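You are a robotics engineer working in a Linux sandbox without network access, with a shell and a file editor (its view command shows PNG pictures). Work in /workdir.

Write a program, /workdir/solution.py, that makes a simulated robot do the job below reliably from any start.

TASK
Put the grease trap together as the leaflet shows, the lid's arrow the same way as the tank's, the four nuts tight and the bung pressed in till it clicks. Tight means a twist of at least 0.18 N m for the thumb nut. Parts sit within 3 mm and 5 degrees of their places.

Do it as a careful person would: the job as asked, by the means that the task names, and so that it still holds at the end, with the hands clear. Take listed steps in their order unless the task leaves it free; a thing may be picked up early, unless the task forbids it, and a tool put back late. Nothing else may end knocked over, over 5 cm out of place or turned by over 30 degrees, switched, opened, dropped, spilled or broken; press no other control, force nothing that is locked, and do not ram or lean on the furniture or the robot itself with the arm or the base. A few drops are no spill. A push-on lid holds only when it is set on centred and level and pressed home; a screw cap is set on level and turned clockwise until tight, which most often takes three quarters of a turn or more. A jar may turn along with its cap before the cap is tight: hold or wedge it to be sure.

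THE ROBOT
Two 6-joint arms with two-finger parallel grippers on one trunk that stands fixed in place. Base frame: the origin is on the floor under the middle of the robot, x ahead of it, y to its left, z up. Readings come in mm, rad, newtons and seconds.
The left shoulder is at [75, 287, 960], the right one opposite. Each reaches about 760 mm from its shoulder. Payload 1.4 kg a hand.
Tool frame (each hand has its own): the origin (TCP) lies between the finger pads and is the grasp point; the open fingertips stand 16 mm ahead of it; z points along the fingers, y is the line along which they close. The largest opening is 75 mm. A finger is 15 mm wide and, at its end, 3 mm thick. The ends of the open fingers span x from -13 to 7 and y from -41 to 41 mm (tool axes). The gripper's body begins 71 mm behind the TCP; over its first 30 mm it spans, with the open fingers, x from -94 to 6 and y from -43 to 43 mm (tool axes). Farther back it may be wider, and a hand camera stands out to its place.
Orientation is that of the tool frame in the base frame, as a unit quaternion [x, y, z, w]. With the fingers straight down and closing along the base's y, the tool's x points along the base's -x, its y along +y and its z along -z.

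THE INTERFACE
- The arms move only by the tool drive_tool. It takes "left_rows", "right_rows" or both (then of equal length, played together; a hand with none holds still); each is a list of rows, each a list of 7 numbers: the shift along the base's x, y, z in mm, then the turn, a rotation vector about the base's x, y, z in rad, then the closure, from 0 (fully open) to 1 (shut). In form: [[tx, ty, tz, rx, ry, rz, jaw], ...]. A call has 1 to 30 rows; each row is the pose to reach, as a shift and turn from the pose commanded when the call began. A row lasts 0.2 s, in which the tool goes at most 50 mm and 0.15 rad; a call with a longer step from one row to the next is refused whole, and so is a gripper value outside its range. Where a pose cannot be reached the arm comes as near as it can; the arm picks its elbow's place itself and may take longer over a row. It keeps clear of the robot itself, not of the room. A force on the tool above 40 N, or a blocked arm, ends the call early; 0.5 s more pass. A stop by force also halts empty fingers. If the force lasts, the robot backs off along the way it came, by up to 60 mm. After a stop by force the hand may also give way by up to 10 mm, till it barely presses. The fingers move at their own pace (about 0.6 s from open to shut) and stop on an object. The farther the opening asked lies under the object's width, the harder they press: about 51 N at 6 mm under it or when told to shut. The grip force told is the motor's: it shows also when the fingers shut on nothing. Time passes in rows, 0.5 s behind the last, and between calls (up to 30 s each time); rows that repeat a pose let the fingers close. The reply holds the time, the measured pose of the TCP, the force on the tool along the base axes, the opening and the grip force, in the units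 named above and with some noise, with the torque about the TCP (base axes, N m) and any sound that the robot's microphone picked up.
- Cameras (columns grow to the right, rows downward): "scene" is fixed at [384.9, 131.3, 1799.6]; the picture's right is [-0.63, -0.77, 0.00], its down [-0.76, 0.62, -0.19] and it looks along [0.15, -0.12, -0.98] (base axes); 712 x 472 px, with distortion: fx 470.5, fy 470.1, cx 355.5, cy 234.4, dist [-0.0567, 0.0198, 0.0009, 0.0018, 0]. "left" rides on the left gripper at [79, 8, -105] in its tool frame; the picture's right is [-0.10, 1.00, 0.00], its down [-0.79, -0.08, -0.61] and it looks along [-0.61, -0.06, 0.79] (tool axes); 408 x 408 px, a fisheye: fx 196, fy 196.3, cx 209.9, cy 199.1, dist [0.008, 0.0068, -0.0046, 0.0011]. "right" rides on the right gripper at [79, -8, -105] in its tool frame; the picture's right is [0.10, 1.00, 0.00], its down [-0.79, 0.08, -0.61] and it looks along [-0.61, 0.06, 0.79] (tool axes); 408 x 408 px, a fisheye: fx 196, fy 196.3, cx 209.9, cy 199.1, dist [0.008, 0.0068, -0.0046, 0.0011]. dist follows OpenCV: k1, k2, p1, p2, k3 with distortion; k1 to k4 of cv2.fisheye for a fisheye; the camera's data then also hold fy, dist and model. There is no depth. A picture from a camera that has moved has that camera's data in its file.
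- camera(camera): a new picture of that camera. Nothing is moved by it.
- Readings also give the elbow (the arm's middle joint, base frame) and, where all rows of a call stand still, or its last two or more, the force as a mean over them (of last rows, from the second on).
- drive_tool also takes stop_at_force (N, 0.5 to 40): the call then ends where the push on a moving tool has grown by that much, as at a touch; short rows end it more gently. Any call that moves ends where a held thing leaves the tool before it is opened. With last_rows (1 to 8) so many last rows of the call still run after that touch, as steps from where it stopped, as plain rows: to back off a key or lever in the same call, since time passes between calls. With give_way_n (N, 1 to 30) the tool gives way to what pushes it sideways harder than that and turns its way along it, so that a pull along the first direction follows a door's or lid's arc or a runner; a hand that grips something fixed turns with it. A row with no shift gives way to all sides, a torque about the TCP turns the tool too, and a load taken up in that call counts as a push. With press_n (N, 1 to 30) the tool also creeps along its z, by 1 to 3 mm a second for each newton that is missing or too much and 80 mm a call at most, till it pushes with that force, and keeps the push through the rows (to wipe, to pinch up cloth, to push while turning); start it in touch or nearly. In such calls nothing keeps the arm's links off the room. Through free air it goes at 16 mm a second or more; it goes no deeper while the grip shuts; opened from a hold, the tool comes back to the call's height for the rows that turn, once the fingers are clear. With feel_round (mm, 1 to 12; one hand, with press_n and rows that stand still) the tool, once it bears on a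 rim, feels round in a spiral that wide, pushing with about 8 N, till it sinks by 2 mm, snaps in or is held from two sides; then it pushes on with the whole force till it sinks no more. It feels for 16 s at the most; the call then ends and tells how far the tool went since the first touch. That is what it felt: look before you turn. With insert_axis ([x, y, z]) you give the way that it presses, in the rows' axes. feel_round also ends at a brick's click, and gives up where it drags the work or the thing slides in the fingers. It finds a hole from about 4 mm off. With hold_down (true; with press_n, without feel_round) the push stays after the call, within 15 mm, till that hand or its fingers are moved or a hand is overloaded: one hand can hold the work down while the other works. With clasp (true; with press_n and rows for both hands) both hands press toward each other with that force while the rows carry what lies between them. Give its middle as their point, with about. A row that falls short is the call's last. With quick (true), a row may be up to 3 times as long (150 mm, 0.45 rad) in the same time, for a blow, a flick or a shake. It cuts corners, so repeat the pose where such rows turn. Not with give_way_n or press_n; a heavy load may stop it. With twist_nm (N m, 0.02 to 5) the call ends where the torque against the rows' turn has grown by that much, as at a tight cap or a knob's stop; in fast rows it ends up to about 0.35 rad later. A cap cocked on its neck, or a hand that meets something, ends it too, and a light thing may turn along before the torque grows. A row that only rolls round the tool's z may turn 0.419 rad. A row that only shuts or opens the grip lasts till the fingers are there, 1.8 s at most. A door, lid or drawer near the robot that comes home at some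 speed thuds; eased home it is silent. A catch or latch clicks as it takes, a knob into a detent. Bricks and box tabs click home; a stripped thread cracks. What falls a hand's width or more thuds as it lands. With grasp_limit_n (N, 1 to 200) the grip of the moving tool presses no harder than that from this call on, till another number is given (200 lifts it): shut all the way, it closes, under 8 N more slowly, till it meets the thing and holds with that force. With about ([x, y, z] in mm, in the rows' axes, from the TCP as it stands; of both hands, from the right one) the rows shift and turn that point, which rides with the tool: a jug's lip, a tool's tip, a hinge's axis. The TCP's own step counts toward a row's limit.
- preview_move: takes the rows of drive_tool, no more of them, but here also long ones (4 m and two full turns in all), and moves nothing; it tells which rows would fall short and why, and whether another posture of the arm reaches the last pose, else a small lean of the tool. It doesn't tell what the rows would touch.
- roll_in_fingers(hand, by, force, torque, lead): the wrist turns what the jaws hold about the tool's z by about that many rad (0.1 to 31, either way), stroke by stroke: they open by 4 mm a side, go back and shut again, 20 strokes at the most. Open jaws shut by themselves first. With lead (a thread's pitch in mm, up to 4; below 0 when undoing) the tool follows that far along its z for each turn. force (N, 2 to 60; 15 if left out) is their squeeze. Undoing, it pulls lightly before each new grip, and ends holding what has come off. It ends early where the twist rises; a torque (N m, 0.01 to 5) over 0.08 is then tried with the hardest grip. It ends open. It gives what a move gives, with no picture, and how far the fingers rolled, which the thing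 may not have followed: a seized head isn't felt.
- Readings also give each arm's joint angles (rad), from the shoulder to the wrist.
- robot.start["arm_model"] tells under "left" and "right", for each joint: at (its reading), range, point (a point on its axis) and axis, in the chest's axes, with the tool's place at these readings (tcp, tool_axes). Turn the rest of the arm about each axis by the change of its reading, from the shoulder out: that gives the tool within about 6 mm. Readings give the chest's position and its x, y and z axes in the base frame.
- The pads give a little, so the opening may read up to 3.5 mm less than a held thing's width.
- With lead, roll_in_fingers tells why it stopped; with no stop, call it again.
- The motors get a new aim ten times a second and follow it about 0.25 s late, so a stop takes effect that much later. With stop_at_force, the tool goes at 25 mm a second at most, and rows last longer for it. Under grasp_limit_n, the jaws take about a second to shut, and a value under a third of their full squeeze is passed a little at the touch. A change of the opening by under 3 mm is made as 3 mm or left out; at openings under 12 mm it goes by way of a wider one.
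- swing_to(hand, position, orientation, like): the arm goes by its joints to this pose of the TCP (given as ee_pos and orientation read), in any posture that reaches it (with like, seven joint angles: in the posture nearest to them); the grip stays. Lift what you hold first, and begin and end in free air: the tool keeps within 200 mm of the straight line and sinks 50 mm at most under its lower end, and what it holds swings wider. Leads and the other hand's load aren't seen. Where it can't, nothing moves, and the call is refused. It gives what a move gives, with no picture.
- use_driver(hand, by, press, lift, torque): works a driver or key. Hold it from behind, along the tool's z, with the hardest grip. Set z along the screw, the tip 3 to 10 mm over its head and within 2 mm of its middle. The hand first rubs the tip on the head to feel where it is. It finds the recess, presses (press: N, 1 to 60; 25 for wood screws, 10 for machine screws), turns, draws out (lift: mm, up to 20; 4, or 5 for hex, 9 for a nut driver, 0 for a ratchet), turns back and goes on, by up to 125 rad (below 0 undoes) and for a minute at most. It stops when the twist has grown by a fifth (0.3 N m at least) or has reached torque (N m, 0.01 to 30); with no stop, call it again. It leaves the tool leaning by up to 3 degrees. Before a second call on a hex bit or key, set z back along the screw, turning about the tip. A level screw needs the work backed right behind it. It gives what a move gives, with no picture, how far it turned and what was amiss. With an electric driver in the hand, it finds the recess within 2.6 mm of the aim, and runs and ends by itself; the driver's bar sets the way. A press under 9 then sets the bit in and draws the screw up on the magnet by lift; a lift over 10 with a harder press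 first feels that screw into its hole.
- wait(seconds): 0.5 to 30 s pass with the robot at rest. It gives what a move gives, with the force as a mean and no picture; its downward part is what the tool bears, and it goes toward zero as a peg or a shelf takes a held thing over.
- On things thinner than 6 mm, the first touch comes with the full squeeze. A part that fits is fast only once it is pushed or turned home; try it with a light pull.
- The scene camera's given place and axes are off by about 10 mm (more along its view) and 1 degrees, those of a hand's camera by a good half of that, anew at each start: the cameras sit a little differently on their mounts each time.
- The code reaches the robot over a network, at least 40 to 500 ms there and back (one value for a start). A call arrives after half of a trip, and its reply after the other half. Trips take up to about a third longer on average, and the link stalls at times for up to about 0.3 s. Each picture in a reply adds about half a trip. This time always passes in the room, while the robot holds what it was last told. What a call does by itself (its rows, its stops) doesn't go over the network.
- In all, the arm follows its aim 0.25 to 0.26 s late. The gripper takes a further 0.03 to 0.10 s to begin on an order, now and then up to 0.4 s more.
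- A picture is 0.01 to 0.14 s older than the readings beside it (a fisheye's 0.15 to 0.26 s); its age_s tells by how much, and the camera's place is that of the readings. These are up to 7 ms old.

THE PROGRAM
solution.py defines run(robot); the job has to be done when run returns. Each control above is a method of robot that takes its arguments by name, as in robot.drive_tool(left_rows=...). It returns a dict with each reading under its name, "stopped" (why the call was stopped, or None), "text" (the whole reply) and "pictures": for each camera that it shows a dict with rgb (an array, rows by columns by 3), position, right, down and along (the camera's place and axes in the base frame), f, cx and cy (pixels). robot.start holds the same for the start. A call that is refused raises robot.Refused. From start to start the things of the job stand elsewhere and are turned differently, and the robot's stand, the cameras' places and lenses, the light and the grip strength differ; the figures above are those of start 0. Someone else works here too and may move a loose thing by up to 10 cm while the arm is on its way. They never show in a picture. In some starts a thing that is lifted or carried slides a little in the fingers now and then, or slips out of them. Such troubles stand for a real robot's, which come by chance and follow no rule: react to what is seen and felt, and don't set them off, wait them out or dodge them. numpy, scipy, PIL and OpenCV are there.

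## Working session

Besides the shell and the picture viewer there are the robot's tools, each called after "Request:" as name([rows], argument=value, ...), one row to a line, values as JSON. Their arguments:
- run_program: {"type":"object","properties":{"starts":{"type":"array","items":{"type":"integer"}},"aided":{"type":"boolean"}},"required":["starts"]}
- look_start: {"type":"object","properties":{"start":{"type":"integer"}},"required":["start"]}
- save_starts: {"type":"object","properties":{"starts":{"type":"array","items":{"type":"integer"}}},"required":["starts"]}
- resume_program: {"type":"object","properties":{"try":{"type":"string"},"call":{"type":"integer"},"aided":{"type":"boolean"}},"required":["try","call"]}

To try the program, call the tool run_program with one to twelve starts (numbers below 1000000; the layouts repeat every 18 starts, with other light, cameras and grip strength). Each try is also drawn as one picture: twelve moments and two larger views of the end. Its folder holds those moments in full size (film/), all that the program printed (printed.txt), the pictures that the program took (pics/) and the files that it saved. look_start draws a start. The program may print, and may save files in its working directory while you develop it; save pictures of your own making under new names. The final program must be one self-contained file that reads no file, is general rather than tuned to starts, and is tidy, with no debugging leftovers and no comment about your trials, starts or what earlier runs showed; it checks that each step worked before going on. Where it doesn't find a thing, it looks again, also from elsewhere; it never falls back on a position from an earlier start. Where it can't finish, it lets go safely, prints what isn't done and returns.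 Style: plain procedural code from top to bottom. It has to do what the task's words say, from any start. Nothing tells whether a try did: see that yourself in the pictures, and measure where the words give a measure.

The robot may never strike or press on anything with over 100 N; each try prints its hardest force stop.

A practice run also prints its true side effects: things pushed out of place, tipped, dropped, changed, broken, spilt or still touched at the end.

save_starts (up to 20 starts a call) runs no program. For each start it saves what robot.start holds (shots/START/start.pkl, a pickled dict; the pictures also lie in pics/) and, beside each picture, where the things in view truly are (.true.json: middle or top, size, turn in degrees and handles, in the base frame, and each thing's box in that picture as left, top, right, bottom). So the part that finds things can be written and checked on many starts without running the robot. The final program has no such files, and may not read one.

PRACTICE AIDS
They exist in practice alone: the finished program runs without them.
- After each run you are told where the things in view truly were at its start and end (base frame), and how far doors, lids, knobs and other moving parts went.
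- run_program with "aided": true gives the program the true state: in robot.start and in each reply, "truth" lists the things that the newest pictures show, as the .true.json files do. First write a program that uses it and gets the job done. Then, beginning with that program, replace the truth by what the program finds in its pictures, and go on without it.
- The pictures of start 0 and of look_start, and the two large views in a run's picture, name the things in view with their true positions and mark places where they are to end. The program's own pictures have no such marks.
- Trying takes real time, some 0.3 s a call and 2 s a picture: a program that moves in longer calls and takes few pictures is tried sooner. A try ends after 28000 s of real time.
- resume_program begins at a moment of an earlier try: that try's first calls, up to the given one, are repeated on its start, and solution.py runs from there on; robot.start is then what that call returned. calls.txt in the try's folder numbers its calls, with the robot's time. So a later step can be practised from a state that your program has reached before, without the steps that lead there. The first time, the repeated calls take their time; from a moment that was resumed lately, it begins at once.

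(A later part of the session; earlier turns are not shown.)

```bash
cd /workdir && cat src/i_steps.py
```

```text
# ---------------------------------------------------------------- bringing the far studs within reach

def drag_tank(k, goal):
    """Pinches stud k and slides that end of the tank till the stud stands at a point."""
    point, scene = np.array([*STUDS[k], STUD_TOP - 4.5]), obstacles()
    options = []
    for hand in HANDS:
        bearing = heading(apply(inverse(where("tank")), shoulder(hand)) - point) + np.pi
        for tilt in range(15, 41, 5):
            grip = grip_at(point, tilt * DEG, bearing)
            ends = (where("tank") @ grip, pose(goal - apply(where("tank"), point)) @ where("tank") @ grip)
            options.append((min(ease(hand, tool, 30, {}, 30) for tool in ends) - .1 * tilt, hand, grip))
    _, hand, grip = max(options, key=lambda option: option[0])
    close_in(hand, "tank", grip, 30, 22)
    set_jaws(hand, 0, HARDEST)
    log("stud", *rd(hand))  #dev
    if not 2 < S.opening[hand] < 9:
        raise Trouble("the stud is not in the fingers")
    grip, force = inverse(where("tank")) @ where(hand), 5
    for _ in range(30):
        at = apply(where("tank"), point)
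        gap = (goal - at) * (1, 1, 0)
        if np.linalg.norm(gap) < 6 or force > 20 or S.opening[hand] < 2:
            break
        tool, before = pose(8 * unit(gap)) @ where("tank") @ grip, apply(where(hand), PAD)
        drive(hand, pressing(hand, [tool] * 2, [force * unit(gap)] * 2, [at] * 2))
        shift, arm = (apply(where(hand), PAD) - before) * (1, 1, 0), np.cross(UP, at - where("tank")[:3, 3])
        slide = np.linalg.solve(np.eye(3) + np.outer(arm, arm) / 100 ** 2, shift)
        guess = pose(where("tank")[:3, 3] + slide, rot_z(arm @ slide / 100 ** 2) @ where("tank")[:3, :3])
        spread = 1 + .3 * np.linalg.norm(shift)
        put("tank", "board", guess, (spread, spread, .5, .005, .005, spread / 120))
        look(hand, *{"tank", "lid"} & {"tank", *riders("tank")}, "board")
        moved = (apply(where("tank"), point) - at) @ unit(gap)
        force += 1.5 if moved < 2 else -1 if moved > 12 else 0
        log("drag", force, shift, moved, gap, *rel("tank", "board"), [truth_of("tank")[k] for k in ("centre", "yaw", "tilt")], *rd(hand))  #dev
    loosen("tank", (1, 1, 0, 0, 0, .5 * DEG))
    let_go(hand, 30, 30)
    watch(hand, "board")
    if np.linalg.norm((goal - apply(where("tank"), point))[:2]) > 12:
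        raise Trouble("the tank does not slide")


def draw_near(k):
    """If no hand can work at far stud k, draws that end of the tank toward the robot."""
    for _ in range(3):
        stud = apply(where("tank"), (*STUDS[k], 0))
        far = min(np.linalg.norm((stud - apply(base_error(hand, S.x), shoulder(hand)))[:2]) for hand in HANDS)
        log("far", k, float(far))  #dev
        if far < 606:
            return
        near = apply(where("tank"), (*STUDS[3 - k], STUD_TOP - 4.5))
        S.drawn_from.setdefault(k, near)
        way = where("tank")[:3, :3] @ unit(np.array([-.3 * np.sign(STUDS[k][0]), -1, 0]))
        drag_tank(3 - k, near + way * ((far - 585) / 1.1 + 4))
    raise Trouble("a far stud stays out of reach")


def push_back(k):
    """Slides the end of the tank that was drawn near back to where it stood."""
    if k in S.drawn_from:
        drag_tank(3 - k, S.drawn_from[k])
        del S.drawn_from[k]


# ---------------------------------------------------------------- the steps of the leaflet

def fit_plate(name):
    """Sets the plate's near corner into its slot, then the far one, and slides it down."""
    def corner_at(y, z, slant):
        return pose((SLOT_X[name], y, z), rot_x(slant * DEG)) @ pose((0, 60.8, 0))

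    goal = pose((SLOT_X[name], 0, TANK_FLOOR))
    styles = [(grip_at((0, y, PLATE_HEIGHT[name] - depth), tilt * DEG, 90 * DEG), .05 * (tilt - y) - .4 * depth)
              for tilt in range(10, 51, 5) for y in (0, -15, -30, -40) for depth in (13, 20, 28)]
    hand = take(name, styles, BOTH_WAYS, goal, 105, np.arange(-24, 25, 3) * DEG)
    carry(hand, name, corner_at(-57, FLANGE_TOP + 28, 6))
    line_up(hand, name, corner_at(-57, FLANGE_TOP + 6, 6), .8, .012)
    guide(hand, name, [corner_at(-57, FLANGE_TOP - 6, 6), corner_at(-65, FLANGE_TOP - 7, 6),
                       corner_at(-65, FLANGE_TOP - 14, 0), corner_at(-61, FLANGE_TOP - 30, 0)], 4)
    for height, lower in ((66, 30), (30, -5), (0, None)):
        watch(hand)
        level, above, _ = off(name, raised(goal, height))
        log("in slot", height, float(level), float(above), *rd(hand))  #dev
        if level > 3.5 or above > (14 if height else 5):
            raise Trouble(f"the {name} does not slide into its slot")
        if lower:
            guide(hand, name, [raised(goal, lower)], 7)
    leave_thing(hand, name, goal, height=6)


def fit_strainer(name):
    goal = pose((STRAINER_X, 0, TANK_FLOOR), rot_z(90 * DEG))
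    styles = [(grip_at((0, 0, 86.5), tilt * DEG), .05 * tilt) for tilt in range(0, 56, 5)]
    hand = take(name, styles, BOTH_WAYS, goal, 105)
    carry(hand, name, raised(goal, 122))
    line_up(hand, name, raised(goal, 104), 1, .015)
    for height in (65, 10):
        guide(hand, name, [raised(goal, height)], 8)
        watch(hand)
        if off(name, goal)[1] > height + 14:
            raise Trouble("the strainer does not go into the tank")
    for _ in range(3):
        settle(hand, tool_for(name, raised(goal, 7)), .7, 3, .015, local_pose(name)[:3, 3])
        watch(hand)
        if off(name, goal)[0] < 1.2:
            break
    guide(hand, name, [raised(goal, -4)], 4)
    watch(hand)
    log(*rd(hand))  #dev
    leave_thing(hand, name, goal)


def fit_pipe(name):
    goal = pose((SPIGOT_X, 0, TANK_FLOOR))
    styles = [(grip_at((0, 0, z), tilt * DEG), .05 * tilt + .4 * (z - 60)) for tilt in range(0, 56, 5) for z in (60, 66, 72)]
    hand = take(name, styles, ALL_ROUND, goal, 105)
    carry(hand, name, raised(goal, 120))
    watch(hand)
    guide(hand, name, [raised(goal, 105), raised(goal, 45)], 8)
    line_up(hand, name, raised(goal, 26), .5, .02)
    guide(hand, name, [raised(goal, 12)], 4)
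    for k in range(5):
        watch(hand)
        if off(name, goal)[1] < 16.5:
            break
        jiggle(hand, name, raised(goal, 16), (0, 0, 0), 2, 1.5 + .6 * k, rows=20)
    else:
        raise Trouble("the pipe does not go onto its spigot")
    guide(hand, name, [raised(goal, -3)], 4)
    drive(hand, pressing(hand, [tool_for(name, goal)] * 2, [-4 * UP] * 2, [where(name)[:3, 3]] * 2))
    watch(hand)
    leave_thing(hand, name, goal, level=3.5)


def stud_depths():
    """How far each stud has entered the lid."""
    return STUD_TOP - apply(inverse(where("tank")) @ where("lid"), np.c_[STUDS, np.zeros(4)])[:, 2]


def thread_lid(hand):
    """Works the slanted lid onto one stud, then onto its neighbour, then onto the other two."""
    def slanted(spot, pitch, roll):
        return pose(np.add(spot, STUD_TOP * UP), rot_y(pitch * DEG) @ rot_x(roll * DEG)) @ pose(np.negative(spot))

    stages = [((*STUDS[0], 0), -1.5, -3, 2, 0), ((*STUDS[1], 0), -1.5, -4, 2, .005), ((0, -74, 0), 0, -2.5, 3, .005)]
    place = raised(slanted(*stages[0][:3]), 4)
    move(hand, tool_for("lid", place), 7)
    watch(hand)
    settle(hand, tool_for("lid", place), .8, 2, .012, apply(local_pose("lid"), stages[0][0]))
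    failures = [0, 0, 0]
    while max(failures) < 5:
        depth = stud_depths()
        log("depths", depth, *rel("lid"))  #dev
        if depth.min() > 3.5:
            return
        k = 0 if depth[0] < 3 else 1 if depth[1] < 3 else 2
        spot, pitch, roll, force, turn = stages[k]
        stray = pose(np.r_[RANDOM.normal(0, 1, 2) * min(failures[k], 1), 0])
        jiggle(hand, "lid", stray @ slanted(spot, pitch, roll), spot, force, 2.5 + .4 * failures[k], turn)
        failures[k] += 1
        watch(hand)
    raise Trouble("the lid does not go over the studs")


def fit_lid(name):
    draw_near(0)
    goal = pose((0, 0, FLANGE_TOP))
    styles = [(grip_at((x * np.cos(bearing), 0, 16), tilt * DEG, bearing), .05 * tilt - .2 * x)
              for tilt in range(0, 61, 5) for x in (0, -12, -24) for bearing in BOTH_WAYS]
    hand = take(name, styles, (0,), goal, 30)
    carry(hand, name, pose((0, -65, STUD_TOP + 16)))
    watch(hand)
    move(hand, leaned_into_reach(hand, tool_for(name, pose((0, 0, STUD_TOP + 14)))), 10)
    thread_lid(hand)
    for _ in range(4):
        jiggle(hand, name, goal, (0, 0, 0), 4, 1, rows=10)
        watch(hand)
        log(stud_depths())  #dev
        if stud_depths().min() > 15.5:
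            break
    else:
        raise Trouble("the lid does not come down on the tank")
    leave_thing(hand, name, goal, level=3, height=3)


def stroke_range(hand, name):
    """The tilt and the first and last bearing of the widest clockwise stroke round a nut on its stud."""
    centre, scene = raised(where(name), FLANGE_TOP + LID_THICKNESS - nut_height(name))[:3, 3], obstacles(name)
    bearings = heading(centre - shoulder(hand)) + np.arange(-70, 71, 5) * DEG
    options = [(-999, 0, 0, 0)]
    for tilt in np.arange(10, 46, 5) * DEG:
        first = None
        for bearing in bearings:
            tool = pose(centre) @ grip_at((0, 0, 11.5), tilt, bearing)
            free = min(reach_margin(hand, tool), reach_margin(hand, raised(tool, 20))) > -2 and hand_room(tool, 40, scene) > 2
            first = None if not free else bearing if first is None else first
            if free:
                options.append((bearing - first - .6 * tilt - 6 * max(tilt - 40 * DEG, 0), tilt, bearing, first))
    _, tilt, first, last = max(options)
    log("stroke", tilt / DEG, (first - bearings[14]) / DEG, (last - bearings[14]) / DEG)  #dev
    if first - last < 20 * DEG:
        raise Trouble(f"the {hand} hand has no room to turn the nut")
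    return tilt, first, last


def nut_height(name):
    return (inverse(where("tank")) @ where(name))[2, 3]


def twist(hand, name):
    """The clockwise torque (N m) on the nut, told by how far the wrist's joints trail their commands."""
    share = np.linalg.solve(arm_jacobian(hand, S.q[hand], where(name)[:3, 3] + 12 * UP), (0, 0, 0, 0, 0, -1))
    return (share * trailing(hand) - abs(share) * FRICTION)[3:] @ STIFFNESS[3:]


def screw_down(hand, name):
    """Runs the nut down with light, quick strokes and tightens it with firm, slow ones."""
    def tool_at(bearing):
        return pose(where(name)[:3, 3]) @ grip_at((0, 0, 11.5), tilt, bearing)

    use(hand)
    tilt, first, last = stroke_range(hand, name)
    travel(hand, raised(tool_at(first), 22), 40)
    watch(hand, "lid", name)
    move(hand, tool_at(first), 8)
    turned, firm = 0, False
    while turned < 12 * 2 * np.pi:
        loosen(name, (0, 0, .5, 0, 0, 0))
        if not watch(hand, "lid", name)[name]:
            raise Trouble("the nut is not on its stud")
        settle(hand, tool_at(first), 2, 2, .04, PAD, 2)
        firm = firm or nut_height(name) < FLANGE_TOP + LID_THICKNESS + .4
        end = max(last, first - 90 * DEG) if firm else last
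        poses = [tool_at(b) for b in np.linspace(first, end, int((first - end) / (.1 if firm else .29)) + 2)[1:]]
        commands = pressing(hand, poses, [-2 * UP] * len(poses), [where(name)[:3, 3]] * len(poses))
        drive(hand, [arm_joints(hand, S.aim[hand])[0]] + commands, [1] * (len(poses) + 1),
              quick=True, grasp_limit_n=40 if firm else 10)
        turned += first - end
        torque = twist(hand, name)
        log("turned", turned / 6.283, firm, float(torque), float(nut_height(name)), np.array(miss(hand, tool_at(end))), *rd(hand)[4:])  #dev
        tell(name)  #dev
        if not in_fingers(hand, name):
            raise Trouble("the nut is not in the fingers")
        if firm and torque > .32:
            if nut_height(name) > FLANGE_TOP + LID_THICKNESS + 2.5:
                raise Trouble("the nut binds before it is down")
            return let_go(hand, 40, 30)
        firm = firm or torque > .09 and nut_height(name) < FLANGE_TOP + LID_THICKNESS + 2
        poses = [tool_at(b) for b in np.linspace(end, first, int((first - end) / .33) + 2)]
        drive(hand, [wanted_joints(hand, poses[0])] + commands_along(hand, poses[1:]), [closure(40)] * len(poses), quick=True)
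    raise Trouble("the nut does not get tight")


def fit_nut(k):
    """Sets the handiest free nut on stud k, unless one is there already, and screws it tight."""
    stud = pose((*STUDS[k], STUD_TOP))
    if k < 2:
        draw_near(k)
    if k not in S.nut_on:
        styles = [(grip_above(4, tilt * DEG), .1 * tilt + max(tilt - 40, 0)) for tilt in (0, 10, 20, 25, 30, 35, 40, 45)]
        free = [nut for nut in NUTS if S.parent[nut] in HANDS] or [nut for nut in NUTS if S.parent[nut] == "board"]
        name = max(free, key=lambda nut: len(free) == 1 or choose_grip(nut, styles, ALL_ROUND, raised(stud, -7), 25)[0])
        hand = take(name, styles, ALL_ROUND, raised(stud, -7), 25)
        carry(hand, name, raised(stud, 22))
        line_up(hand, name, raised(stud, 4), .6, .02, "lid")
        for n in range(5):
            jiggle(hand, name, raised(stud, -1), (0, 0, 0), 1.5, 2 + .4 * n, rows=20)
            watch(hand, "lid")
            level, above, _ = off(name, stud)
            log("on stud", float(level), float(above), *rd(hand))  #dev
            if above < -3.5 or level > 5:
                break
        if not -10 < above < -3.5 or level > 3:
            raise Trouble("the nut does not find its stud")
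        S.nut_on[k] = hand, name
        leave_thing(hand, name, stud, 22, level=4)
        checkpoint("nut placed %d" % k)  #dev
    screw_down(*S.nut_on[k])


def fit_bung(name):
    """Works the bung into its hole and presses harder, step by step, till it snaps in."""
    goal = pose((BUNG_HOLE_X, 0, FLANGE_TOP + LID_THICKNESS - 8))
    styles = [(grip_above(12.5, tilt * DEG), .15 * tilt) for tilt in range(0, 41, 5)]
    hand = take(name, styles, ALL_ROUND, goal, 30)
    carry(hand, name, raised(goal, 32))
    line_up(hand, name, raised(goal, 12), .6, .02, "lid")
    for k in range(5):
        jiggle(hand, name, raised(goal, 7), (0, 0, 0), 3.5, 1.5 + .5 * k, rows=20)
        watch(hand, "lid")
        log("in hole", np.array(off(name, goal)), *rd(hand))  #dev
        if off(name, goal)[1] < 6.3:
            break
    else:
        raise Trouble("the bung does not find its hole")
    for force in range(8, 27, 2):
        drive(hand, pressing(hand, [tool_for(name, goal)] * 2, [-force * UP] * 2, [where(name)[:3, 3]] * 2))
        clicked = bool(S.reply.get("heard"))
        watch(hand, "lid")
        log("press", force, np.array(off(name, goal)), *rd(hand))  #dev
        if clicked or off(name, goal)[2] > 6 * DEG:
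            break
    if not clicked and off(name, goal)[1] > 2:
        raise Trouble("the bung does not click in")
    leave_thing(hand, name, goal, 25, level=4)


# ---------------------------------------------------------------- the job

def find_kit(picture):
    """Finds the board; if the arms hide it, they make way and the scene camera looks again."""
    if find_board(picture):
        return
    for hand in HANDS:
        bearing = SIDE[hand] * 1.2
        tool = pose(shoulder(hand) + rot_z(bearing) @ (230, 0, 120), tool_axes(bearing, 0))
        drive(hand, commands_along(hand, line(where(hand), raised(where(hand), 70), 25)))
        drive(hand, commands_along(hand, arc(hand, where(hand), tool, 25)))
        if find_board(snapshot("scene")):
            return
    raise Trouble("the parts board is not to be seen")


def attempt(what, step, argument):
    """Does a step; after trouble it makes things safe and begins the step again."""
    for _ in range(5):
        try:
            step(argument)
            checkpoint("done " + what)  #dev
            return True
        except Trouble as trouble:
            print(f"{what}: {trouble}")
            log("TROUBLE", what, trouble)  #dev
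            checkpoint("trouble " + what)  #dev
        try:
            recover()
        except Trouble as trouble:
            print(f"{what}: {trouble}")
            log("TROUBLE in recover", what, trouble)  #dev
    return False


def finish():
    """Sets down whatever is still held, where it was taken from, and takes the hand away."""
    hand = S.working
    name = held_by(hand)
    if name:
        place = inverse(where("tank")) @ S.source[name]
        travel(hand, leaned_into_reach(hand, tool_for(name, raised(place, 25))))
        guide(hand, name, [raised(place, -2)])
        put(name, "board", where(name))
        let_go(hand, JAWS[name][0], 50)
    park(hand)


def run(robot):
    steps = [("finding the kit", find_kit, begin(robot)), ("bringing the tank within reach", draw_near, 0),
             *[(name, fit_plate, name) for name in SLOT_X],
             ("strainer", fit_strainer, "strainer"), ("pipe", fit_pipe, "pipe"), ("lid", fit_lid, "lid"),
             ("far left nut", fit_nut, 0), ("sliding the tank's left end back", push_back, 0),
             ("far right nut", fit_nut, 1), ("sliding the tank's right end back", push_back, 1),
             ("near right nut", fit_nut, 2), ("near left nut", fit_nut, 3), ("bung", fit_bung, "bung")]
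    steps = steps[resumed_at(robot, steps):]  #dev
    while steps and attempt(*steps[0]):
        steps.pop(0)
    if S.working:
        attempt("clearing the hands", lambda _: finish(), None)
    print("Not done: " + ", ".join(step[0] for step in steps) if steps else "The grease trap is put together.")
```

```bash
cd /workdir && cat src/a_math.py src/b_shapes.py src/c_vision.py
```

```text
"""Assembles the grease trap: screen, baffle, weir, strainer, pipe, lid, four thumb nuts, bung.

Lengths are in mm, angles in rad, poses are 4 x 4 matrices.  Every thing is found by fitting the
edges of its known shape to the pictures.  One Kalman filter holds the poses of the things and the
errors of the arms and cameras, so each picture also makes the next move more exact.
"""
import cv2
import numpy as np
from scipy.ndimage import gaussian_filter1d
from scipy.spatial import ConvexHull
from scipy.spatial.transform import Rotation

DEG = np.pi / 180
UP = np.array([0., 0., 1.])
RANDOM = np.random.default_rng(1)


# ---------------------------------------------------------------- poses

def rot_x(a):
    c, s = np.cos(a), np.sin(a)
    return np.array([[1, 0, 0], [0, c, -s], [0, s, c]])


def rot_y(a):
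    c, s = np.cos(a), np.sin(a)
    return np.array([[c, 0, s], [0, 1, 0], [-s, 0, c]])


def rot_z(a):
    c, s = np.cos(a), np.sin(a)
    return np.array([[c, -s, 0], [s, c, 0], [0, 0, 1]])


def pose(p=(0, 0, 0), R=np.eye(3)):
    M = np.eye(4)
    M[:3, :3], M[:3, 3] = R, p
    return M


def inverse(M):
    return pose(-M[:3, :3].T @ M[:3, 3], M[:3, :3].T)


def apply(M, points):
    return np.asarray(points, float) @ M[:3, :3].T + M[:3, 3]


def nudge(v):
    """The pose that shifts by v[:3] and turns by the rotation vector v[3:]."""
    return pose(v[:3], cv2.Rodrigues(np.array(v[3:6], float))[0])


def turn_vector(R):
    return Rotation.from_matrix(R).as_rotvec()


def between(A, B):
    """The nudge, in the axes of A, that takes A to B."""
    M = inverse(A) @ B
    return np.r_[M[:3, 3], turn_vector(M[:3, :3])]


def unit(v):
    return v / (np.linalg.norm(v, axis=-1, keepdims=True) + 1e-12)


def heading(v):
    return np.arctan2(v[1], v[0])


def wrap(a):
    return (a + np.pi) % (2 * np.pi) - np.pi


# ---------------------------------------------------------------- shapes
# A shape has edge samples, to be found in pictures, and convex solids, which hide and obstruct.
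# Sample columns: point, tangent, normals of both faces, widths of both faces, length, kind, colour.

SHARP, SMOOTH, PRINTED = 0, 1, 2
ANY, RED, ORANGE = (0, 0, 0), (1, -.6, -.4), (.8, 0, -.8)
YELLOW, BLUE, DARK = (.5, .5, -1), (-1, 0, 1), (-.58, -.58, -.58)


def edge(a, b, n1, n2, w1, w2, kind, colour):
    length = np.linalg.norm(b - a)
    count = int(length / 2.03) + 1
    points = a + np.outer((np.arange(count) + .5) / count, b - a)
    rest = np.r_[(b - a) / length, n1, n2, w1, w2, length / count, kind, colour]
    return np.hstack([points, np.tile(rest, (count, 1))])


def rectangle(x0, x1, y0, y1, radius=0):
    corners = []
    for k, (x, y) in enumerate([(x1 - radius, y1 - radius), (x0 + radius, y1 - radius),
                                (x0 + radius, y0 + radius), (x1 - radius, y0 + radius)]):
        for a in (k + np.linspace(0, 1, 6 if radius else 1)) * np.pi / 2:
            corners.append((x + radius * np.cos(a), y + radius * np.sin(a)))
    return np.array(corners)


def circle(radius, x=0, y=0, sides=28):
    a = np.arange(sides) * 2 * np.pi / sides
    return np.c_[x + radius * np.cos(a), y + radius * np.sin(a)]


def outline_edges(outline, z0, z1, colour=ANY, top=True, bottom=True, upright=True, rim=99):
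    """Edges of an upright prism; a clockwise outline is a hole, and z0 == z1 is a printed mark."""
    ring = np.c_[outline, np.zeros(len(outline))]
    along = np.roll(ring, -1, 0) - ring
    size = np.linalg.norm(along, axis=1)
    out = np.cross(unit(along), UP)
    rim = min(rim, np.ptp(outline, axis=0).min())
    parts = []
    for k, a in enumerate(ring):
        b = a + along[k]
        if top:
            kind = PRINTED if z0 == z1 else SHARP
            parts.append(edge(a + z1 * UP, b + z1 * UP, UP, out[k], rim, z1 - z0, kind, colour))
        if bottom and z1 > z0:
            parts.append(edge(a + z0 * UP, b + z0 * UP, -UP, out[k], rim, z1 - z0, SHARP, colour))
        if upright and z1 > z0:
            kind = SMOOTH if out[k] @ out[k - 1] > .8 else SHARP
            parts.append(edge(a + z0 * UP, a + z1 * UP, out[k - 1], out[k], size[k - 1], size[k], kind, colour))
    return np.vstack(parts)


def hull(points):
    planes = ConvexHull(points).equations
    return planes[np.unique(planes.round(4), axis=0, return_index=True)[1]]


def block(outline, z0, z1):
    return hull([(x, y, z) for x, y in outline for z in (z0, z1)])


def shape(edges=(), solids=()):
    return {"edges": np.vstack([np.zeros((0, 19)), *edges]), "solids": list(solids)}


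def prism(outline, z0, z1, colour=ANY, **which):
    return shape([outline_edges(outline, z0, z1, colour, **which)],
                 [block(outline[::2] if len(outline) > 20 else outline, z0, z1)])


def mark(outline, z, colour=ANY):
    return shape([outline_edges(outline, z, z, colour)])


def rim(outline, z0, z1, width=99):
    return shape([outline_edges(outline[::-1], z0, z1, bottom=False, upright=False, rim=width)])


def walls(x0, y0, x1, y1, z0, z1):
    """Four solids that leave the middle, 2 * x0 by 2 * y0, free."""
    return shape(solids=[block(rectangle(*r), z0, z1) for r in
                         [(x0, x1, -y1, y1), (-x1, -x0, -y1, y1), (-x1, x1, y0, y1), (-x1, x1, -y1, -y0)]])


def plate(height, colour=ANY):
    """A thin plate; its corners count several times, as they alone show its height when it is seen edge-on."""
    part = prism(rectangle(-1.5, 1.5, -60.8, 60.8), 0, height, colour)
    edges = part["edges"]
    corners = edges[abs(edges[:, 3]) > .9] * np.r_[0, np.ones(13), 2, np.ones(4)]
    return shape([edges, *[corners] * 3], part["solids"])


def placed(M, part):
    edges, R = part["edges"].copy(), M[:3, :3]
    edges[:, :12] = (edges[:, :12].reshape(-1, 3) @ R.T).reshape(-1, 12)
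    edges[:, :3] += M[:3, 3]
    return shape([edges], [planes @ inverse(M) for planes in part["solids"]])


def joined(*parts):
    return shape([p["edges"] for p in parts], [s for p in parts for s in p["solids"]])


# ---------------------------------------------------------------- edges in pictures

def camera_pose(picture):
    u, _, v = np.linalg.svd(np.column_stack([picture["right"], picture["down"], picture["along"]]))
    return pose(picture["position"], u @ v)


def project(picture, X):
    """Pixels of points given in the camera's frame."""
    k = picture["dist"]
    if picture.get("model") == "fisheye":
        r = np.hypot(X[..., 0], X[..., 1]) + 1e-9
        t = np.arctan2(r, X[..., 2])
        s = t * np.polyval([k[3], k[2], k[1], k[0], 1], t * t) / r
        x, y = X[..., 0] * s, X[..., 1] * s
    else:
        a, b = X[..., 0] / X[..., 2], X[..., 1] / X[..., 2]
        r2 = a * a + b * b
        s = np.polyval([k[4], k[1], k[0], 1], r2)
        x = a * s + 2 * k[2] * a * b + k[3] * (r2 + 2 * a * a)
        y = b * s + k[2] * (r2 + 2 * b * b) + 2 * k[3] * a * b
    return np.stack([picture["cx"] + picture["f"] * x, picture["cy"] + picture["fy"] * y], -1)


def hidden(points, solids, margin):
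    """Which points (camera frame) lie behind one of the solids, grown by the margin."""
    if not solids or not len(points):
        return np.zeros(len(points), bool)
    planes = np.vstack(solids)
    first = np.cumsum([0] + [len(s) for s in solids[:-1]])
    slope = points @ planes[:, :3].T + 1e-9
    t = (margin - planes[:, 3]) / slope
    enter = np.maximum.reduceat(np.where(slope < 0, t, 0), first, axis=1)
    leave = np.minimum.reduceat(np.where(slope > 0, t, 1), first, axis=1)
    return (enter < leave).any(1)


def in_picture(picture, X, uv, border=6):
    height, width = picture["rgb"].shape[:2]
    inside = (uv > border).all(-1) & (uv < (width - border, height - border)).all(-1)
    if picture.get("model") == "fisheye":
        return inside & (np.hypot(uv[..., 0] - picture["cx"], uv[..., 1] - picture["cy"]) < 1.09 * picture["f"])
    return inside & (X[..., 2] > 0)


def visible_samples(picture, part, M, blockers, spacing=3.):
    """The samples of a shape at pose M (camera frame) that should show, about `spacing` pixels apart."""
    seen = placed(M, part)
    e = seen["edges"]
    X, kind = e[:, :3], e[:, 15]
    sight, scale = -unit(X), picture["f"] / np.linalg.norm(X, axis=1)
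    face1, face2 = (sight * e[:, 6:9]).sum(1), (sight * e[:, 9:12]).sum(1)
    contour = np.where(kind == PRINTED, face1 > .08, face1 * face2 < 0)
    crease = (kind == SHARP) & (np.minimum(face1 * e[:, 12], face2 * e[:, 13]) * scale > 2.5)
    uv = project(picture, X)
    step = (project(picture, X + .1 * e[:, 3:6]) - uv) * 10
    pixels = np.linalg.norm(step, axis=1) * e[:, 14]
    ids = np.flatnonzero((contour | crease) & in_picture(picture, X, uv))
    ids = ids[np.diff(np.floor(np.cumsum(pixels[ids]) / spacing), prepend=0) > 0]
    ids = ids[~hidden(X[ids], seen["solids"], -.25)]
    ids = ids[~hidden(X[ids], blockers, 0)]
    normal = unit(step[ids]) @ [[0, 1], [-1, 0]]
    outward = np.where(kind[ids, None] == PRINTED, 0, e[ids, 6:9]) + e[ids, 9:12]
    normal *= np.sign(((project(picture, X[ids] + .1 * outward) - uv[ids]) * normal).sum(1) + 1e-12)[:, None]
    jacobian = np.stack([((project(picture, apply(M @ nudge(d), part["edges"][ids, :3])) - uv[ids]) * normal).sum(1)
                         for d in np.eye(6) * 1e-4], 1) * 1e4
    return {"ids": ids, "uv": uv[ids], "normal": normal, "jacobian": jacobian,
            "colour": e[ids, 16:19] * contour[ids, None], "weight": np.where(contour[ids], 1, .6)}


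def edge_peaks(picture, samples, reach):
    """Offsets (pixels) and strengths of the edges that cross each sample's normal."""
    if "float" not in picture:
        picture["float"] = picture["rgb"].astype(np.float32)
    r = np.arange(-reach - 3, reach + 3.01, .5)
    normal = samples["normal"][:, None]
    line = samples["uv"][:, None] + r[:, None] * normal
    profile = 0
    for k in (-1.6, -.55, .55, 1.6):
        at = (line + k * normal @ [[0, 1], [-1, 0]]).astype(np.float32)
        profile = profile + cv2.remap(picture["float"], at, None, cv2.INTER_LINEAR, borderMode=cv2.BORDER_REPLICATE) / 4
    slope = gaussian_filter1d(profile, 1.3, axis=1, order=1) * 2
    signed = np.maximum(-(slope * samples["colour"][:, None]).sum(2), 0)
    e = np.where(samples["colour"].any(1)[:, None], signed, np.linalg.norm(slope, axis=2))
    before, here, after = e[:, 5:-7], e[:, 6:-6], e[:, 7:-5]
    peak = (here > before) & (here >= after)
    offset = r[6:-6] + np.where(peak, .25 * (after - before) / (2 * here - before - after + 1e-6), 0)
    strongest = cv2.dilate(e, np.ones((1, 17), np.uint8))[:, 6:-6]
    strength = peak * here ** 2 / (here ** 2 + 5. ** 2) * np.sqrt(here / (strongest + 1e-6))
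    order = np.argsort(-strength, axis=1)[:, :3 + reach // 2]
    return np.take_along_axis(offset, order, 1), np.take_along_axis(strength, order, 1)


def edge_odds(offset, strength, shift, blur, reach):
    """How much likelier than clutter each peak is for a sample that lies `shift` along its normal."""
    clutter = (strength.sum(-1, keepdims=True) + 1) / (2 * reach + 6)
    return strength * np.exp(-.5 * ((offset - shift) / blur) ** 2) / (2.5 * blur * clutter)


def search_edges(picture, samples, mean, cov):
    """Tries many nudges around the expected one and gives the best few that differ."""
    J = samples["jacobian"]
    spread = np.sqrt(np.quantile(((J @ cov) * J).sum(1), .97))
    reach = int(np.clip(3.5 * spread + 3, 5, 60))
    offset, strength = edge_peaks(picture, samples, reach)
    grid = np.arange(-reach, reach + .01, .5)
    prior, metric, worth = np.linalg.inv(cov), J.T @ J / len(J), min(.3, 60 / len(J))
    tries = mean + np.vstack([np.zeros(6), RANDOM.multivariate_normal(np.zeros(6), 1.5 * cov, 3000)])
    blur = max(spread / 4, 1.2)
    for level in range(12):
        odds = edge_odds(offset[:, None], strength[:, None], grid[None, :, None], blur, reach).sum(2)
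        table = np.pad(np.log(.4 + odds) * samples["weight"][:, None], ((0, 0), (1, 1)), constant_values=-.5)
        cells = np.clip(np.rint(2 * (tries @ J.T + reach)).astype(int) + 1, 0, len(grid) + 1)
        score = worth * table[np.arange(len(J)), cells].sum(1) - .5 * (((tries - mean) @ prior) * (tries - mean)).sum(1)
        order, best = np.argsort(-score)[:600], []
        while len(order) and len(best) < 12:
            best.append(tries[order[0]])
            apart = tries[order] - best[-1]
            order = order[((apart @ metric) * apart).sum(1) > (1.2 * blur) ** 2]
        if blur <= 1.2 and level >= 2:
            break
        local = np.linalg.inv(prior + metric / (.6 * blur) ** 2)
        steps = RANDOM.multivariate_normal(np.zeros(6), local, 120) * np.linspace(0, 1.3, 120)[:, None]
        tries = (np.array(best)[:, None] + steps).reshape(-1, 6)
        blur = max(blur * .75, 1.2)
    return best[:4]


def refine_edges(picture, part, expected, M, prior, blockers):
    """Settles the pose M on the nearest edges; None if too little of the shape shows."""
    for blurs in ((1.6, 1.3, 1.1, 1.), (.9, .8, .7, .7, .7)):
        samples = visible_samples(picture, part, M, blockers)
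        J, step = samples["jacobian"], np.zeros(6)
        if len(J) < 8:
            return None
        offset, strength = edge_peaks(picture, samples, 5)
        worth, away = min(.3, 60 / len(J)), between(expected, M)
        for blur in blurs:
            odds = edge_odds(offset, strength, (J @ step)[:, None], blur, 5)
            match = odds.sum(1) / (.4 + odds.sum(1))
            target = (odds * offset).sum(1) / (odds.sum(1) + 1e-9)
            weight = match * samples["weight"] * worth / .5 ** 2
            information = (J.T * weight) @ J
            pull = (J.T * weight) @ target
            step = np.linalg.solve(information + prior, pull - prior @ away)
        M = M @ nudge(step)
    away = between(expected, M)
    return {"pose": M, "information": information, "pull": pull - information @ step, "count": len(J),
            "match": np.average(match, weights=samples["weight"]), "samples": samples,
            "residual": target - J @ step, "matches": match,
            "score": worth * np.log(.4 + odds.sum(1)) @ samples["weight"] - .5 * away @ prior @ away}


def fit_shape(picture, part, expected, cov, blockers):
    """Finds a shape near its expected pose (camera frame); cov is that of a nudge in its own axes."""
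    samples = visible_samples(picture, part, expected, blockers, 4.)
    if len(samples["ids"]) < 8:
        return None
    prior = np.linalg.inv(cov)
    fits = [refine_edges(picture, part, expected, expected @ nudge(v), prior, blockers)
            for v in search_edges(picture, samples, np.zeros(6), cov)]
    return max(filter(None, fits), key=lambda fit: fit["score"], default=None)
```

```bash
cd /workdir && cat src/d_things.py src/e_filter.py
```

```text
# ---------------------------------------------------------------- the things of the job
# Each frame has its origin in the middle of the thing's underside; the arrows of tank and lid are +x.

FLANGE_TOP, STUD_TOP, TANK_FLOOR, SPIGOT_TOP, LID_THICKNESS = 114, 132, 18, 38, 6
STUDS = [(-108, 74), (108, 74), (108, -74), (-108, -74)]
SLOT_X = {"screen": -35, "baffle": 10, "weir": 55}
PLATE_HEIGHT = {"screen": 90, "baffle": 92, "weir": 72}
RACK_X = {"screen": 290, "baffle": 190, "weir": 240}
STRAINER_X, SPIGOT_X, BUNG_HOLE_X = -73, 84, 80
NUTS = ["nut 1", "nut 2", "nut 3", "nut 4"]
FACING_FRONT = rot_x(90 * DEG)
LID_LABEL = mark(rectangle(-60.2, 60.2, -60.2, -29.9), LID_THICKNESS, YELLOW)

SHAPES = {
    "board": joined(mark(rectangle(-359.5, 359.5, -139.3, 139.3, 8), 0),
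                    shape(solids=[block(rectangle(-360, 360, -140, 140), -12, 0)]),
                    shape(solids=[block(rectangle(x - 8, x + 8, 4, 128), 0, 17) for x in RACK_X.values()])),
    "tank": joined(
        mark(rectangle(-122, 122, -86, 86, 8), FLANGE_TOP),
        rim(rectangle(-107, 107, -62, 62), TANK_FLOOR, FLANGE_TOP, 15),
        walls(107, 62, 122, 86, FLANGE_TOP - 3, FLANGE_TOP),
        walls(107, 62, 109.5, 64.5, 14, FLANGE_TOP - 2),
        shape([outline_edges(rectangle(-109.5, 109.5, -64.5, 64.5), 14, FLANGE_TOP - 3, top=False)],
              [block(rectangle(-108, 108, -63, 63), 14, TANK_FLOOR)]),
        placed(pose((0, -64.5, 0), FACING_FRONT), mark(rectangle(-60, 60, 58, 88), 0, YELLOW)),
        placed(pose((0, 0, 84), rot_y(-90 * DEG)), prism(circle(19.8), 109.5, 132)),
        placed(pose((0, 0, 60), rot_y(90 * DEG)), prism(circle(16), 109.5, 132, DARK)),
        shape(solids=[block(rectangle(x - 5, x + 5, y - 5, y + 5), TANK_FLOOR, FLANGE_TOP - 4)
                      for x in SLOT_X.values() for y in (-57, 57)]),
        prism(circle(10.3, SPIGOT_X), TANK_FLOOR, SPIGOT_TOP, bottom=False),
        *[prism(circle(2.9, x, y, 16), FLANGE_TOP, STUD_TOP) for x, y in STUDS]),
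    "screen": plate(PLATE_HEIGHT["screen"]),
    "baffle": plate(PLATE_HEIGHT["baffle"], BLUE),
    "weir": plate(PLATE_HEIGHT["weir"], YELLOW),
    "strainer": joined(shape([outline_edges(rectangle(-57.6, 57.6, -28.6, 28.6), 0, 78, rim=2.5)]),
                       rim(rectangle(-55.2, 55.2, -26, 26), 0, 78, 2.5),
                       shape(solids=[block(rectangle(-57.6, 57.6, -28.6, 28.6), 0, 78)]),
                       prism(rectangle(-5.8, 5.8, -25.5, 25.5), 78, 91.5, bottom=False)),
    "pipe": joined(prism(circle(13.9), 0, 80), rim(circle(10.9), 0, 80, 3)),
    "lid": joined(prism(rectangle(-121.8, 121.8, -85.8, 85.8, 8), 0, LID_THICKNESS),
                  prism(rectangle(-38.5, 38.5, -7.3, 7.3), LID_THICKNESS, 31.6),
                  LID_LABEL,
                  rim(circle(11.3, BUNG_HOLE_X), 0, LID_THICKNESS),
                  *[rim(circle(3.5, x, y, 12), 0, LID_THICKNESS) for x, y in STUDS]),
    "bung": joined(prism(circle(14.7), 8, 10.6, ORANGE), prism(circle(8.8), 10.6, 24),
                   shape(solids=[block(circle(11, sides=12), 0, 8)])),
    **{nut: joined(prism(circle(13.35), 6, 18, RED), mark(circle(2.9, sides=12), 18, DARK),
                   shape(solids=[block(circle(7, sides=12), 0, 6)])) for nut in NUTS},
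}

# Where the parts board keeps each part.  This only tells where to look first.
BOARD_PLACE = {"tank": pose((0, 42, 0)), "strainer": pose((215, -75, 0)), "pipe": pose((325, -75, 0)),
               "lid": pose((-262, 0, 0), rot_z(90 * DEG)), "bung": pose((115, -105, 0)),
               **{name: pose((x, 66, 0)) for name, x in RACK_X.items()},
               **{nut: pose((-125 + 60 * k, -105, 0)) for k, nut in enumerate(NUTS)}}
WEIGHT = {"screen": .5, "baffle": .5, "weir": .4, "strainer": 1., "pipe": .3, "lid": 3., "bung": .1,
          **{nut: .1 for nut in NUTS}}  # newtons


# ---------------------------------------------------------------- the arms

HANDS = ("left", "right")
SIDE = {"left": 1, "right": -1}
JOINT_LOW = np.array([-2.583, -1.535, .035, -1.535, .035, -2.059])
JOINT_HIGH = np.array([3.019, 2.059, 3.054, 1.535, 3.106, 2.059])
STIFFNESS = np.array([80, 80, 80, 10, 10, 10.])  # N m per rad
FRICTION = np.array([5, 15, 14, 9, 8, 8.]) / 1000  # how far a joint trails its command
UPPER_ARM, FOREARM, ELBOW_KINK = 264, np.hypot(245, 60), np.arctan2(60, 245)
FLIP = np.diag([-1., 1, -1])
FULL_OPENING = 75
# A finger, from tip to root: z, outer face, and z, x, y of its slanted far edge; y counts from the pad.
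FINGER = np.array([(14.8, 3., 14.8, -2.3, -.4), (6.8, 4.2, 6.8, -11.7, -.1), (-1.2, 5.5, -1.2, -19.7, .3),
                   (-13.2, 7.8, -11.2, -27.8, .7), (-25.2, 12.7, -21.2, -35.9, 1.1),
                   (-37.2, 17.5, -31.2, -44.2, 1.5), (-49.2, 22.2, -41.2, -52.9, 2.)])
FINGER_FRONT = 7.4


def shoulder(hand):
    return np.array([60, 300 * SIDE[hand], 960.])


def arm_chain(hand, q):
    """The tool's pose, and a point on and the direction of each joint's axis."""
    s = SIDE[hand]
    R0 = rot_z(-s * q[0])
    R1 = R0 @ rot_y(q[1])
    R2 = R1 @ rot_y(q[2] - np.pi / 2)
    R3 = R2 @ rot_y(q[3] - np.pi / 2)
    R4 = R3 @ rot_x(s * (q[4] - np.pi / 2))
    R5 = R4 @ rot_z(s * q[5])
    points = np.cumsum([shoulder(hand), R0 @ (20, 0, 0), R1 @ (0, 0, UPPER_ARM), R2 @ (245, 0, 60),
                        R3 @ (0, 0, -74), np.zeros(3)], axis=0)
    axes = np.array([-s * UP, R0[:, 1], R0[:, 1], R0[:, 1], s * R3[:, 0], s * R4[:, 2]])
    return pose(points[5] + R5 @ (-44, 0, -166.3), R5 @ FLIP), points, axes


def arm_jacobian(hand, q, point=None):
    """Shift of a point (the TCP if none) and turn of the tool for each joint's turn, in base axes."""
    tool, points, axes = arm_chain(hand, q)
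    return np.hstack([np.cross(axes, (tool[:3, 3] if point is None else point) - points), axes]).T


def arm_joints(hand, tool, least_bend=0.):
    """The joint angles for a tool pose, and how far the arm must stretch (516 at the most)."""
    s = SIDE[hand]
    wrist = apply(tool, (-44, 0, -166.3)) - shoulder(hand)
    bearing = heading(wrist)
    M = rot_z(-bearing) @ tool[:3, :3] @ FLIP
    pitch = np.arctan2(M[0, 2], M[2, 2])
    x, z = np.hypot(wrist[0], wrist[1]) - 20 + 74 * np.sin(pitch), wrist[2] + 74 * np.cos(pitch)
    stretch = np.hypot(x, z)
    cosine = (stretch ** 2 - UPPER_ARM ** 2 - FOREARM ** 2) / (2 * UPPER_ARM * FOREARM)
    bend = np.arccos(np.clip(cosine, -1, np.cos(least_bend)))
    lift = np.arctan2(x, z) - np.arctan2(FOREARM * np.sin(bend), UPPER_ARM + FOREARM * np.cos(bend))
    return np.array([-s * bearing, lift, bend + ELBOW_KINK, pitch + np.pi - lift - bend - ELBOW_KINK,
                     np.pi / 2 - s * np.arcsin(np.clip(M[1, 2], -1, 1)), s * np.arctan2(M[1, 0], M[1, 1])]), stretch


def own_weight_torque(hand, q):
    tool, points, axes = arm_chain(hand, q)
    middles = np.vstack([points[0], (points[1:4] + points[2:5]) / 2, points[5], apply(tool, (-44, 0, -90))])
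    weights = np.array([0, 14.4, 9.8, 4.6, 3.9, 7.8]) / 1000
    levers = np.triu(np.ones((6, 6))) * weights @ middles - points * np.cumsum(weights[::-1])[::-1, None]
    return (np.cross(levers, -UP) * axes).sum(1)


def tool_axes(bearing, tilt):
    """Fingers tilted from straight down toward the bearing, closing level, with the camera behind."""
    return rot_z(bearing) @ rot_y(-tilt) @ FLIP


def finger_outline(opening):
    """The fingers' edges as the hand's camera sees them."""
    edges, front = [], np.array([1., 0, 0])
    for s in (1, -1):
        out = np.array([0, s, 0.])
        outer = np.c_[np.full(7, FINGER_FRONT), s * (opening / 2 + FINGER[:, 1]), FINGER[:, 0]]
        far = np.c_[FINGER[:, 3], s * (opening / 2 + FINGER[:, 4]), FINGER[:, 2]]
        tip = np.array([FINGER_FRONT, far[0, 1], far[0, 2]])
        edges += [edge(a, b, front, out, 9, 9, PRINTED, ANY) for a, b in zip([tip, *outer], outer)]
        edges += [edge(a, b, -out, -front, 9, 9, PRINTED, ANY) for a, b in zip([tip, *far[:-2]], far)]
    return shape(edges)


def gripper_solids(opening):
    """What hides things from the hand's own camera, a little grown."""
    solids = [block(rectangle(-100, 11, -50, 50), -200, -62), block(rectangle(-100, 11, -62, 62), -75, -56)]
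    sections = [(17, 4.5, -4), (-13, 9.5, -32), (-56, 27, -72)]
    for s in (1, -1):
        for pair in zip(sections, sections[1:]):
            solids.append(hull([(x, s * (opening / 2 + y), z) for z, thick, far in pair
                                for x in (far, 9) for y in (-1, thick)]))
    return solids


def spread_points(corners, step):
    """Points about `step` apart on all lines between the given corners."""
    corners = np.array(corners, float)
    return np.vstack([np.linspace(a, b, int(np.linalg.norm(b - a) / step) + 2)
                      for k, a in enumerate(corners) for b in corners[:k]])


def finger_points():
    points = []
    for z in np.r_[16:-30:-3.5, -30:-72:-7]:
        far = np.interp(-z, np.r_[-FINGER[:, 2], 62], np.r_[FINGER[:, 3], -90])
        thick = np.interp(-z, -FINGER[:, 0], FINGER[:, 1])
        points += [(x, y, z) for x in np.linspace(far, FINGER_FRONT, 5) for y in (0, thick)]
    return np.array(points)


def body_points():
    """Points on the gripper's body, its motors, the camera and the camera's rod."""
    ring = circle(1, sides=10)
    camera = [(x, y, z) for x in (72, 86, 100) for y in np.linspace(-22, 22, 6) for z in (-100, -114, -128)]
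    return np.vstack([spread_points([(x, y, z) for x in (-94, 6) for y in (-43, 43)], 9) for z in (-71, -101)]
                     + [np.c_[ring * r + (-44, 0), np.full(10, z)] for r, z in ((31, -125), (40, -150), (45, -185))]
                     + [camera, np.linspace((-15, 0, -122), (75, 0, -112), 12)])


FINGER_POINTS, BODY_POINTS = finger_points(), body_points()


# ---------------------------------------------------------------- what is known, and how well

class S:
    """The state of the run."""


ARM_SIGMA = {"base": np.array([13, 13, 10, .015, .015, .015]), "offset": np.full(6, .05), "gain": np.full(6, .008),
             "sag": np.array([.01, 3, 4, 8, 8, .01]) / 1000, "backlash": np.full(6, .0015),
             "play": np.array([1, 1, 1.3, 2, 2.5, 2.5]) / 1000, "tool": np.array([1, 1, 2, .008, .008, .001]),
             "mount": np.array([4, 4, 6.5, .008, .008, .008])}
MIDDLE_JOINTS = np.array([0, .6, 1.3, .7, 1.57, 0])
SLOTS = {key: slice(6 * k, 6 * k + 6) for k, key in enumerate(
    [(hand, what) for hand in HANDS for what in ARM_SIGMA] + ["scene", *SHAPES])}
ON_SUPPORT = (2, 2, .3, .2 * DEG, .2 * DEG, 1 * DEG)


class Trouble(Exception):
    """A step did not work; the text says what went wrong."""


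def reset_slot(key, sigma):
    k = SLOTS[key]
    S.x[k], S.cov[k, :], S.cov[:, k] = 0, 0, 0
    S.cov[k, k] = np.diag(np.square(sigma))


def take_reply(reply):
    """Notes the readings; the play of a joint that has moved is less well known."""
    S.reply = reply
    for hand in HANDS:
        read = pose(reply[hand + "_ee_pos"], Rotation.from_quat(reply[hand + "_orientation"]).as_matrix())
        q = np.array(reply[hand + "_joint angles"])[[0, 1, 3, 4, 5, 6]]
        tool = arm_chain(hand, q)[0]
        trust = np.array([8, 8, 8, 1200, 1200, 1200.])
        gap = np.r_[read[:3, 3] - tool[:3, 3], turn_vector(read[:3, :3] @ tool[:3, :3].T)] * trust
        J = arm_jacobian(hand, q) * trust[:, None]
        q = q + np.linalg.solve(J.T @ J + 1000. ** 2 * np.eye(6), J.T @ gap)
        k, keep = SLOTS[hand, "play"], np.exp(-np.maximum(abs(q - S.q.get(hand, q)) - .001, 0) / .1)
        S.x[k] *= keep
        S.cov[k, :] *= keep[:, None]
        S.cov[:, k] *= keep
        S.cov[k, k] += np.diag((1 - keep ** 2) * ARM_SIGMA["play"] ** 2)
        S.q[hand], S.opening[hand] = q, reply[hand + "_opening"]
        S.read[hand] = read
        S.aim.setdefault(hand, read)
        S.way[hand] = np.tanh(trailing(hand) / .003)


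def held_by(hand):
    return next((name for name, parent in S.parent.items() if parent == hand), None)


def load_torque(hand, q):
    """Joint torques (N m) from the weight of what the hand carries."""
    name = held_by(hand)
    if name is None:
        return np.zeros(6)
    middle = apply(arm_chain(hand, q)[0], local_pose(name)[:3, 3])
    return -WEIGHT[name] / 1000 * arm_jacobian(hand, q, middle)[2]


def trailing(hand):
    """How far each joint trails its command, beyond what the load explains."""
    return arm_joints(hand, S.aim[hand])[0] - S.q[hand] + load_torque(hand, S.q[hand]) / STIFFNESS


def joint_error(hand, q, x, way):
    """How far the true joint angles lie from the readings q, each joint having come its way (-1 to 1)."""
    offset, gain, sag, backlash, play = (x[SLOTS[hand, k]] for k in ("offset", "gain", "sag", "backlash", "play"))
    torque = own_weight_torque(hand, q) + load_torque(hand, q)
    return offset + gain * (q - MIDDLE_JOINTS) + sag * torque + backlash * way + play


def base_error(hand, x):
    return pose(shoulder(hand)) @ nudge(x[SLOTS[hand, "base"]]) @ pose(-shoulder(hand))


def true_joints(hand, tool):
    """The true joint angles and the arm's stretch for a true pose of the tool."""
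    tool = inverse(base_error(hand, S.x)) @ tool @ inverse(nudge(S.x[SLOTS[hand, "tool"]]))
    return arm_joints(hand, tool, .26)


def local_pose(name, x=None):
    return S.base[name] @ nudge((S.x if x is None else x)[SLOTS[name]])


def where(name, x=None):
    """The true pose, in the base frame, of a thing or of a hand's tool."""
    x = S.x if x is None else x
    if name in HANDS:
        q = S.q[name] + joint_error(name, S.q[name], x, S.way[name])
        return base_error(name, x) @ arm_chain(name, q)[0] @ nudge(x[SLOTS[name, "tool"]])
    parent = S.parent[name]
    return local_pose(name, x) if parent is None else where(parent, x) @ local_pose(name, x)


def camera_at(camera, x=None):
    x = S.x if x is None else x
    if camera == "scene":
        return S.base["scene"] @ nudge(x[SLOTS["scene"]])
    return where(camera, x) @ S.base[camera] @ nudge(x[SLOTS[camera, "mount"]])


def put(name, parent, world_pose, sigma=ON_SUPPORT):
    """Notes that a thing now stands on, or is held by, the parent."""
    base = world_pose if parent is None else inverse(where(parent)) @ world_pose
    S.parent[name], S.base[name] = parent, base
    reset_slot(name, sigma)


def loosen(name, sigma, frame=np.eye(4)):
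    """Allows that a thing has shifted since it was last seen; sigma is meant in the given frame of the thing."""
    R = frame[:3, :3]
    A = np.block([[R, np.cross(frame[:3, 3], R.T).T], [np.zeros((3, 3)), R]]) * sigma
    S.cov[SLOTS[name], SLOTS[name]] += A @ A.T


def linearise(camera, name, x):
    """The pose of a thing in a camera's frame, and how it changes with the state."""
    keys, link = ["scene"] if camera == "scene" else [(camera, what) for what in ARM_SIGMA], name
    while link is not None:
        keys += [(link, what) for what in ARM_SIGMA] if link in HANDS else [link]
        link = S.parent.get(link)
    seen = inverse(camera_at(camera, x)) @ where(name, x)
    H = np.zeros((6, len(x)))
    for i in {i for key in keys for i in range(SLOTS[key].start, SLOTS[key].stop)}:
        shifted = x.copy()
        shifted[i] += 1e-5
        H[:, i] = between(seen, inverse(camera_at(camera, shifted)) @ where(name, shifted)) / 1e-5
    return seen, H


def absorb(camera, name, fit, seen, H):
    """Kalman update by one fit, which is never trusted beyond a small floor."""
    floor = np.diag(np.square([.25, .25, .25, .002, .002, .002]))
    soften = np.linalg.inv(np.eye(6) + fit["information"] @ floor)
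    information, pull = soften @ fit["information"], soften @ fit["pull"]
    x = S.x
    for again in (True, False):
        gain = S.cov @ H.T @ np.linalg.inv(np.eye(6) + information @ H @ S.cov @ H.T)
        away = between(seen, fit["pose"])
        x = S.x + gain @ (information @ (away + H @ (x - S.x)) + pull)
        if not again or np.linalg.norm(away[3:]) < .02:
            break
        seen, H = linearise(camera, name, x)
    S.x, S.cov = x, S.cov - gain @ information @ H @ S.cov
    S.cov = (S.cov + S.cov.T) / 2


# ---------------------------------------------------------------- looking

def snapshot(camera):
    """A picture; if a hand's camera has crept on since the last readings, another one after a pause."""
    for _ in range(3):
        picture = {**S.robot.camera(camera=camera)["pictures"][camera], "camera": camera}
        if camera == "scene":
            break
        mount = inverse(S.read[camera]) @ camera_pose(picture)
        crept = np.linalg.norm(between(S.mount[camera], mount) * (1, 1, 1, 200, 200, 200))
        S.mount[camera] = S.mount[camera] @ nudge(between(S.mount[camera], mount) * (.3 if crept < 2.5 else .05))
        if crept < 1.6:
            break
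        log("crept", float(crept))  #dev
        take_reply(S.robot.wait(seconds=.5))
    return picture


def blockers(camera, skip):
    """The solids, in the camera's frame, of the hand and of all things but the skipped ones."""
    eye = camera_at(camera)
    solids = [planes @ inverse(where(name)) @ eye for name in S.parent if name not in skip
              for planes in SHAPES[name]["solids"]]
    if camera in HANDS and camera not in skip:
        solids += [planes @ inverse(where(camera)) @ eye for planes in gripper_solids(S.opening[camera])]
    return solids


def try_fit(picture, name, part=None, skip=()):
    """Fits a thing where it is expected, without yet believing the result."""
    camera = picture["camera"]
    seen, H = linearise(camera, name, S.x)
    cov = H @ S.cov @ H.T + np.diag(np.square([.3, .3, .3, .002, .002, .002]))
    fit = fit_shape(picture, part or SHAPES[name], seen, cov, blockers(camera, (name, *skip)))
    return fit, seen, H


def see(picture, name, part=None, skip=(), least=.55):
    """Updates the state from a thing in a picture.  True if it is there, None if it could not show."""
    fit, seen, H = try_fit(picture, name, part, skip)
    if fit is None:
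        return None
    if fit["match"] < least:
        return False
    absorb(picture["camera"], name, fit, seen, H)
    return True


def see_fingers(picture):
    hand = picture["camera"]
    return see(picture, hand, finger_outline(S.opening[hand]), skip=SHAPES)


def look(hand, *names):
    """Takes a picture with a hand's camera and fits the named things; tells which were found."""
    picture = snapshot(hand)
    found = {name: see(picture, name) for name in names}
    if held_by(hand) is None and S.opening[hand] > 35 and S.finger_looks[hand] < 6:
        S.finger_looks[hand] += bool(see_fingers(picture))
    S.picture = picture
    return found
```

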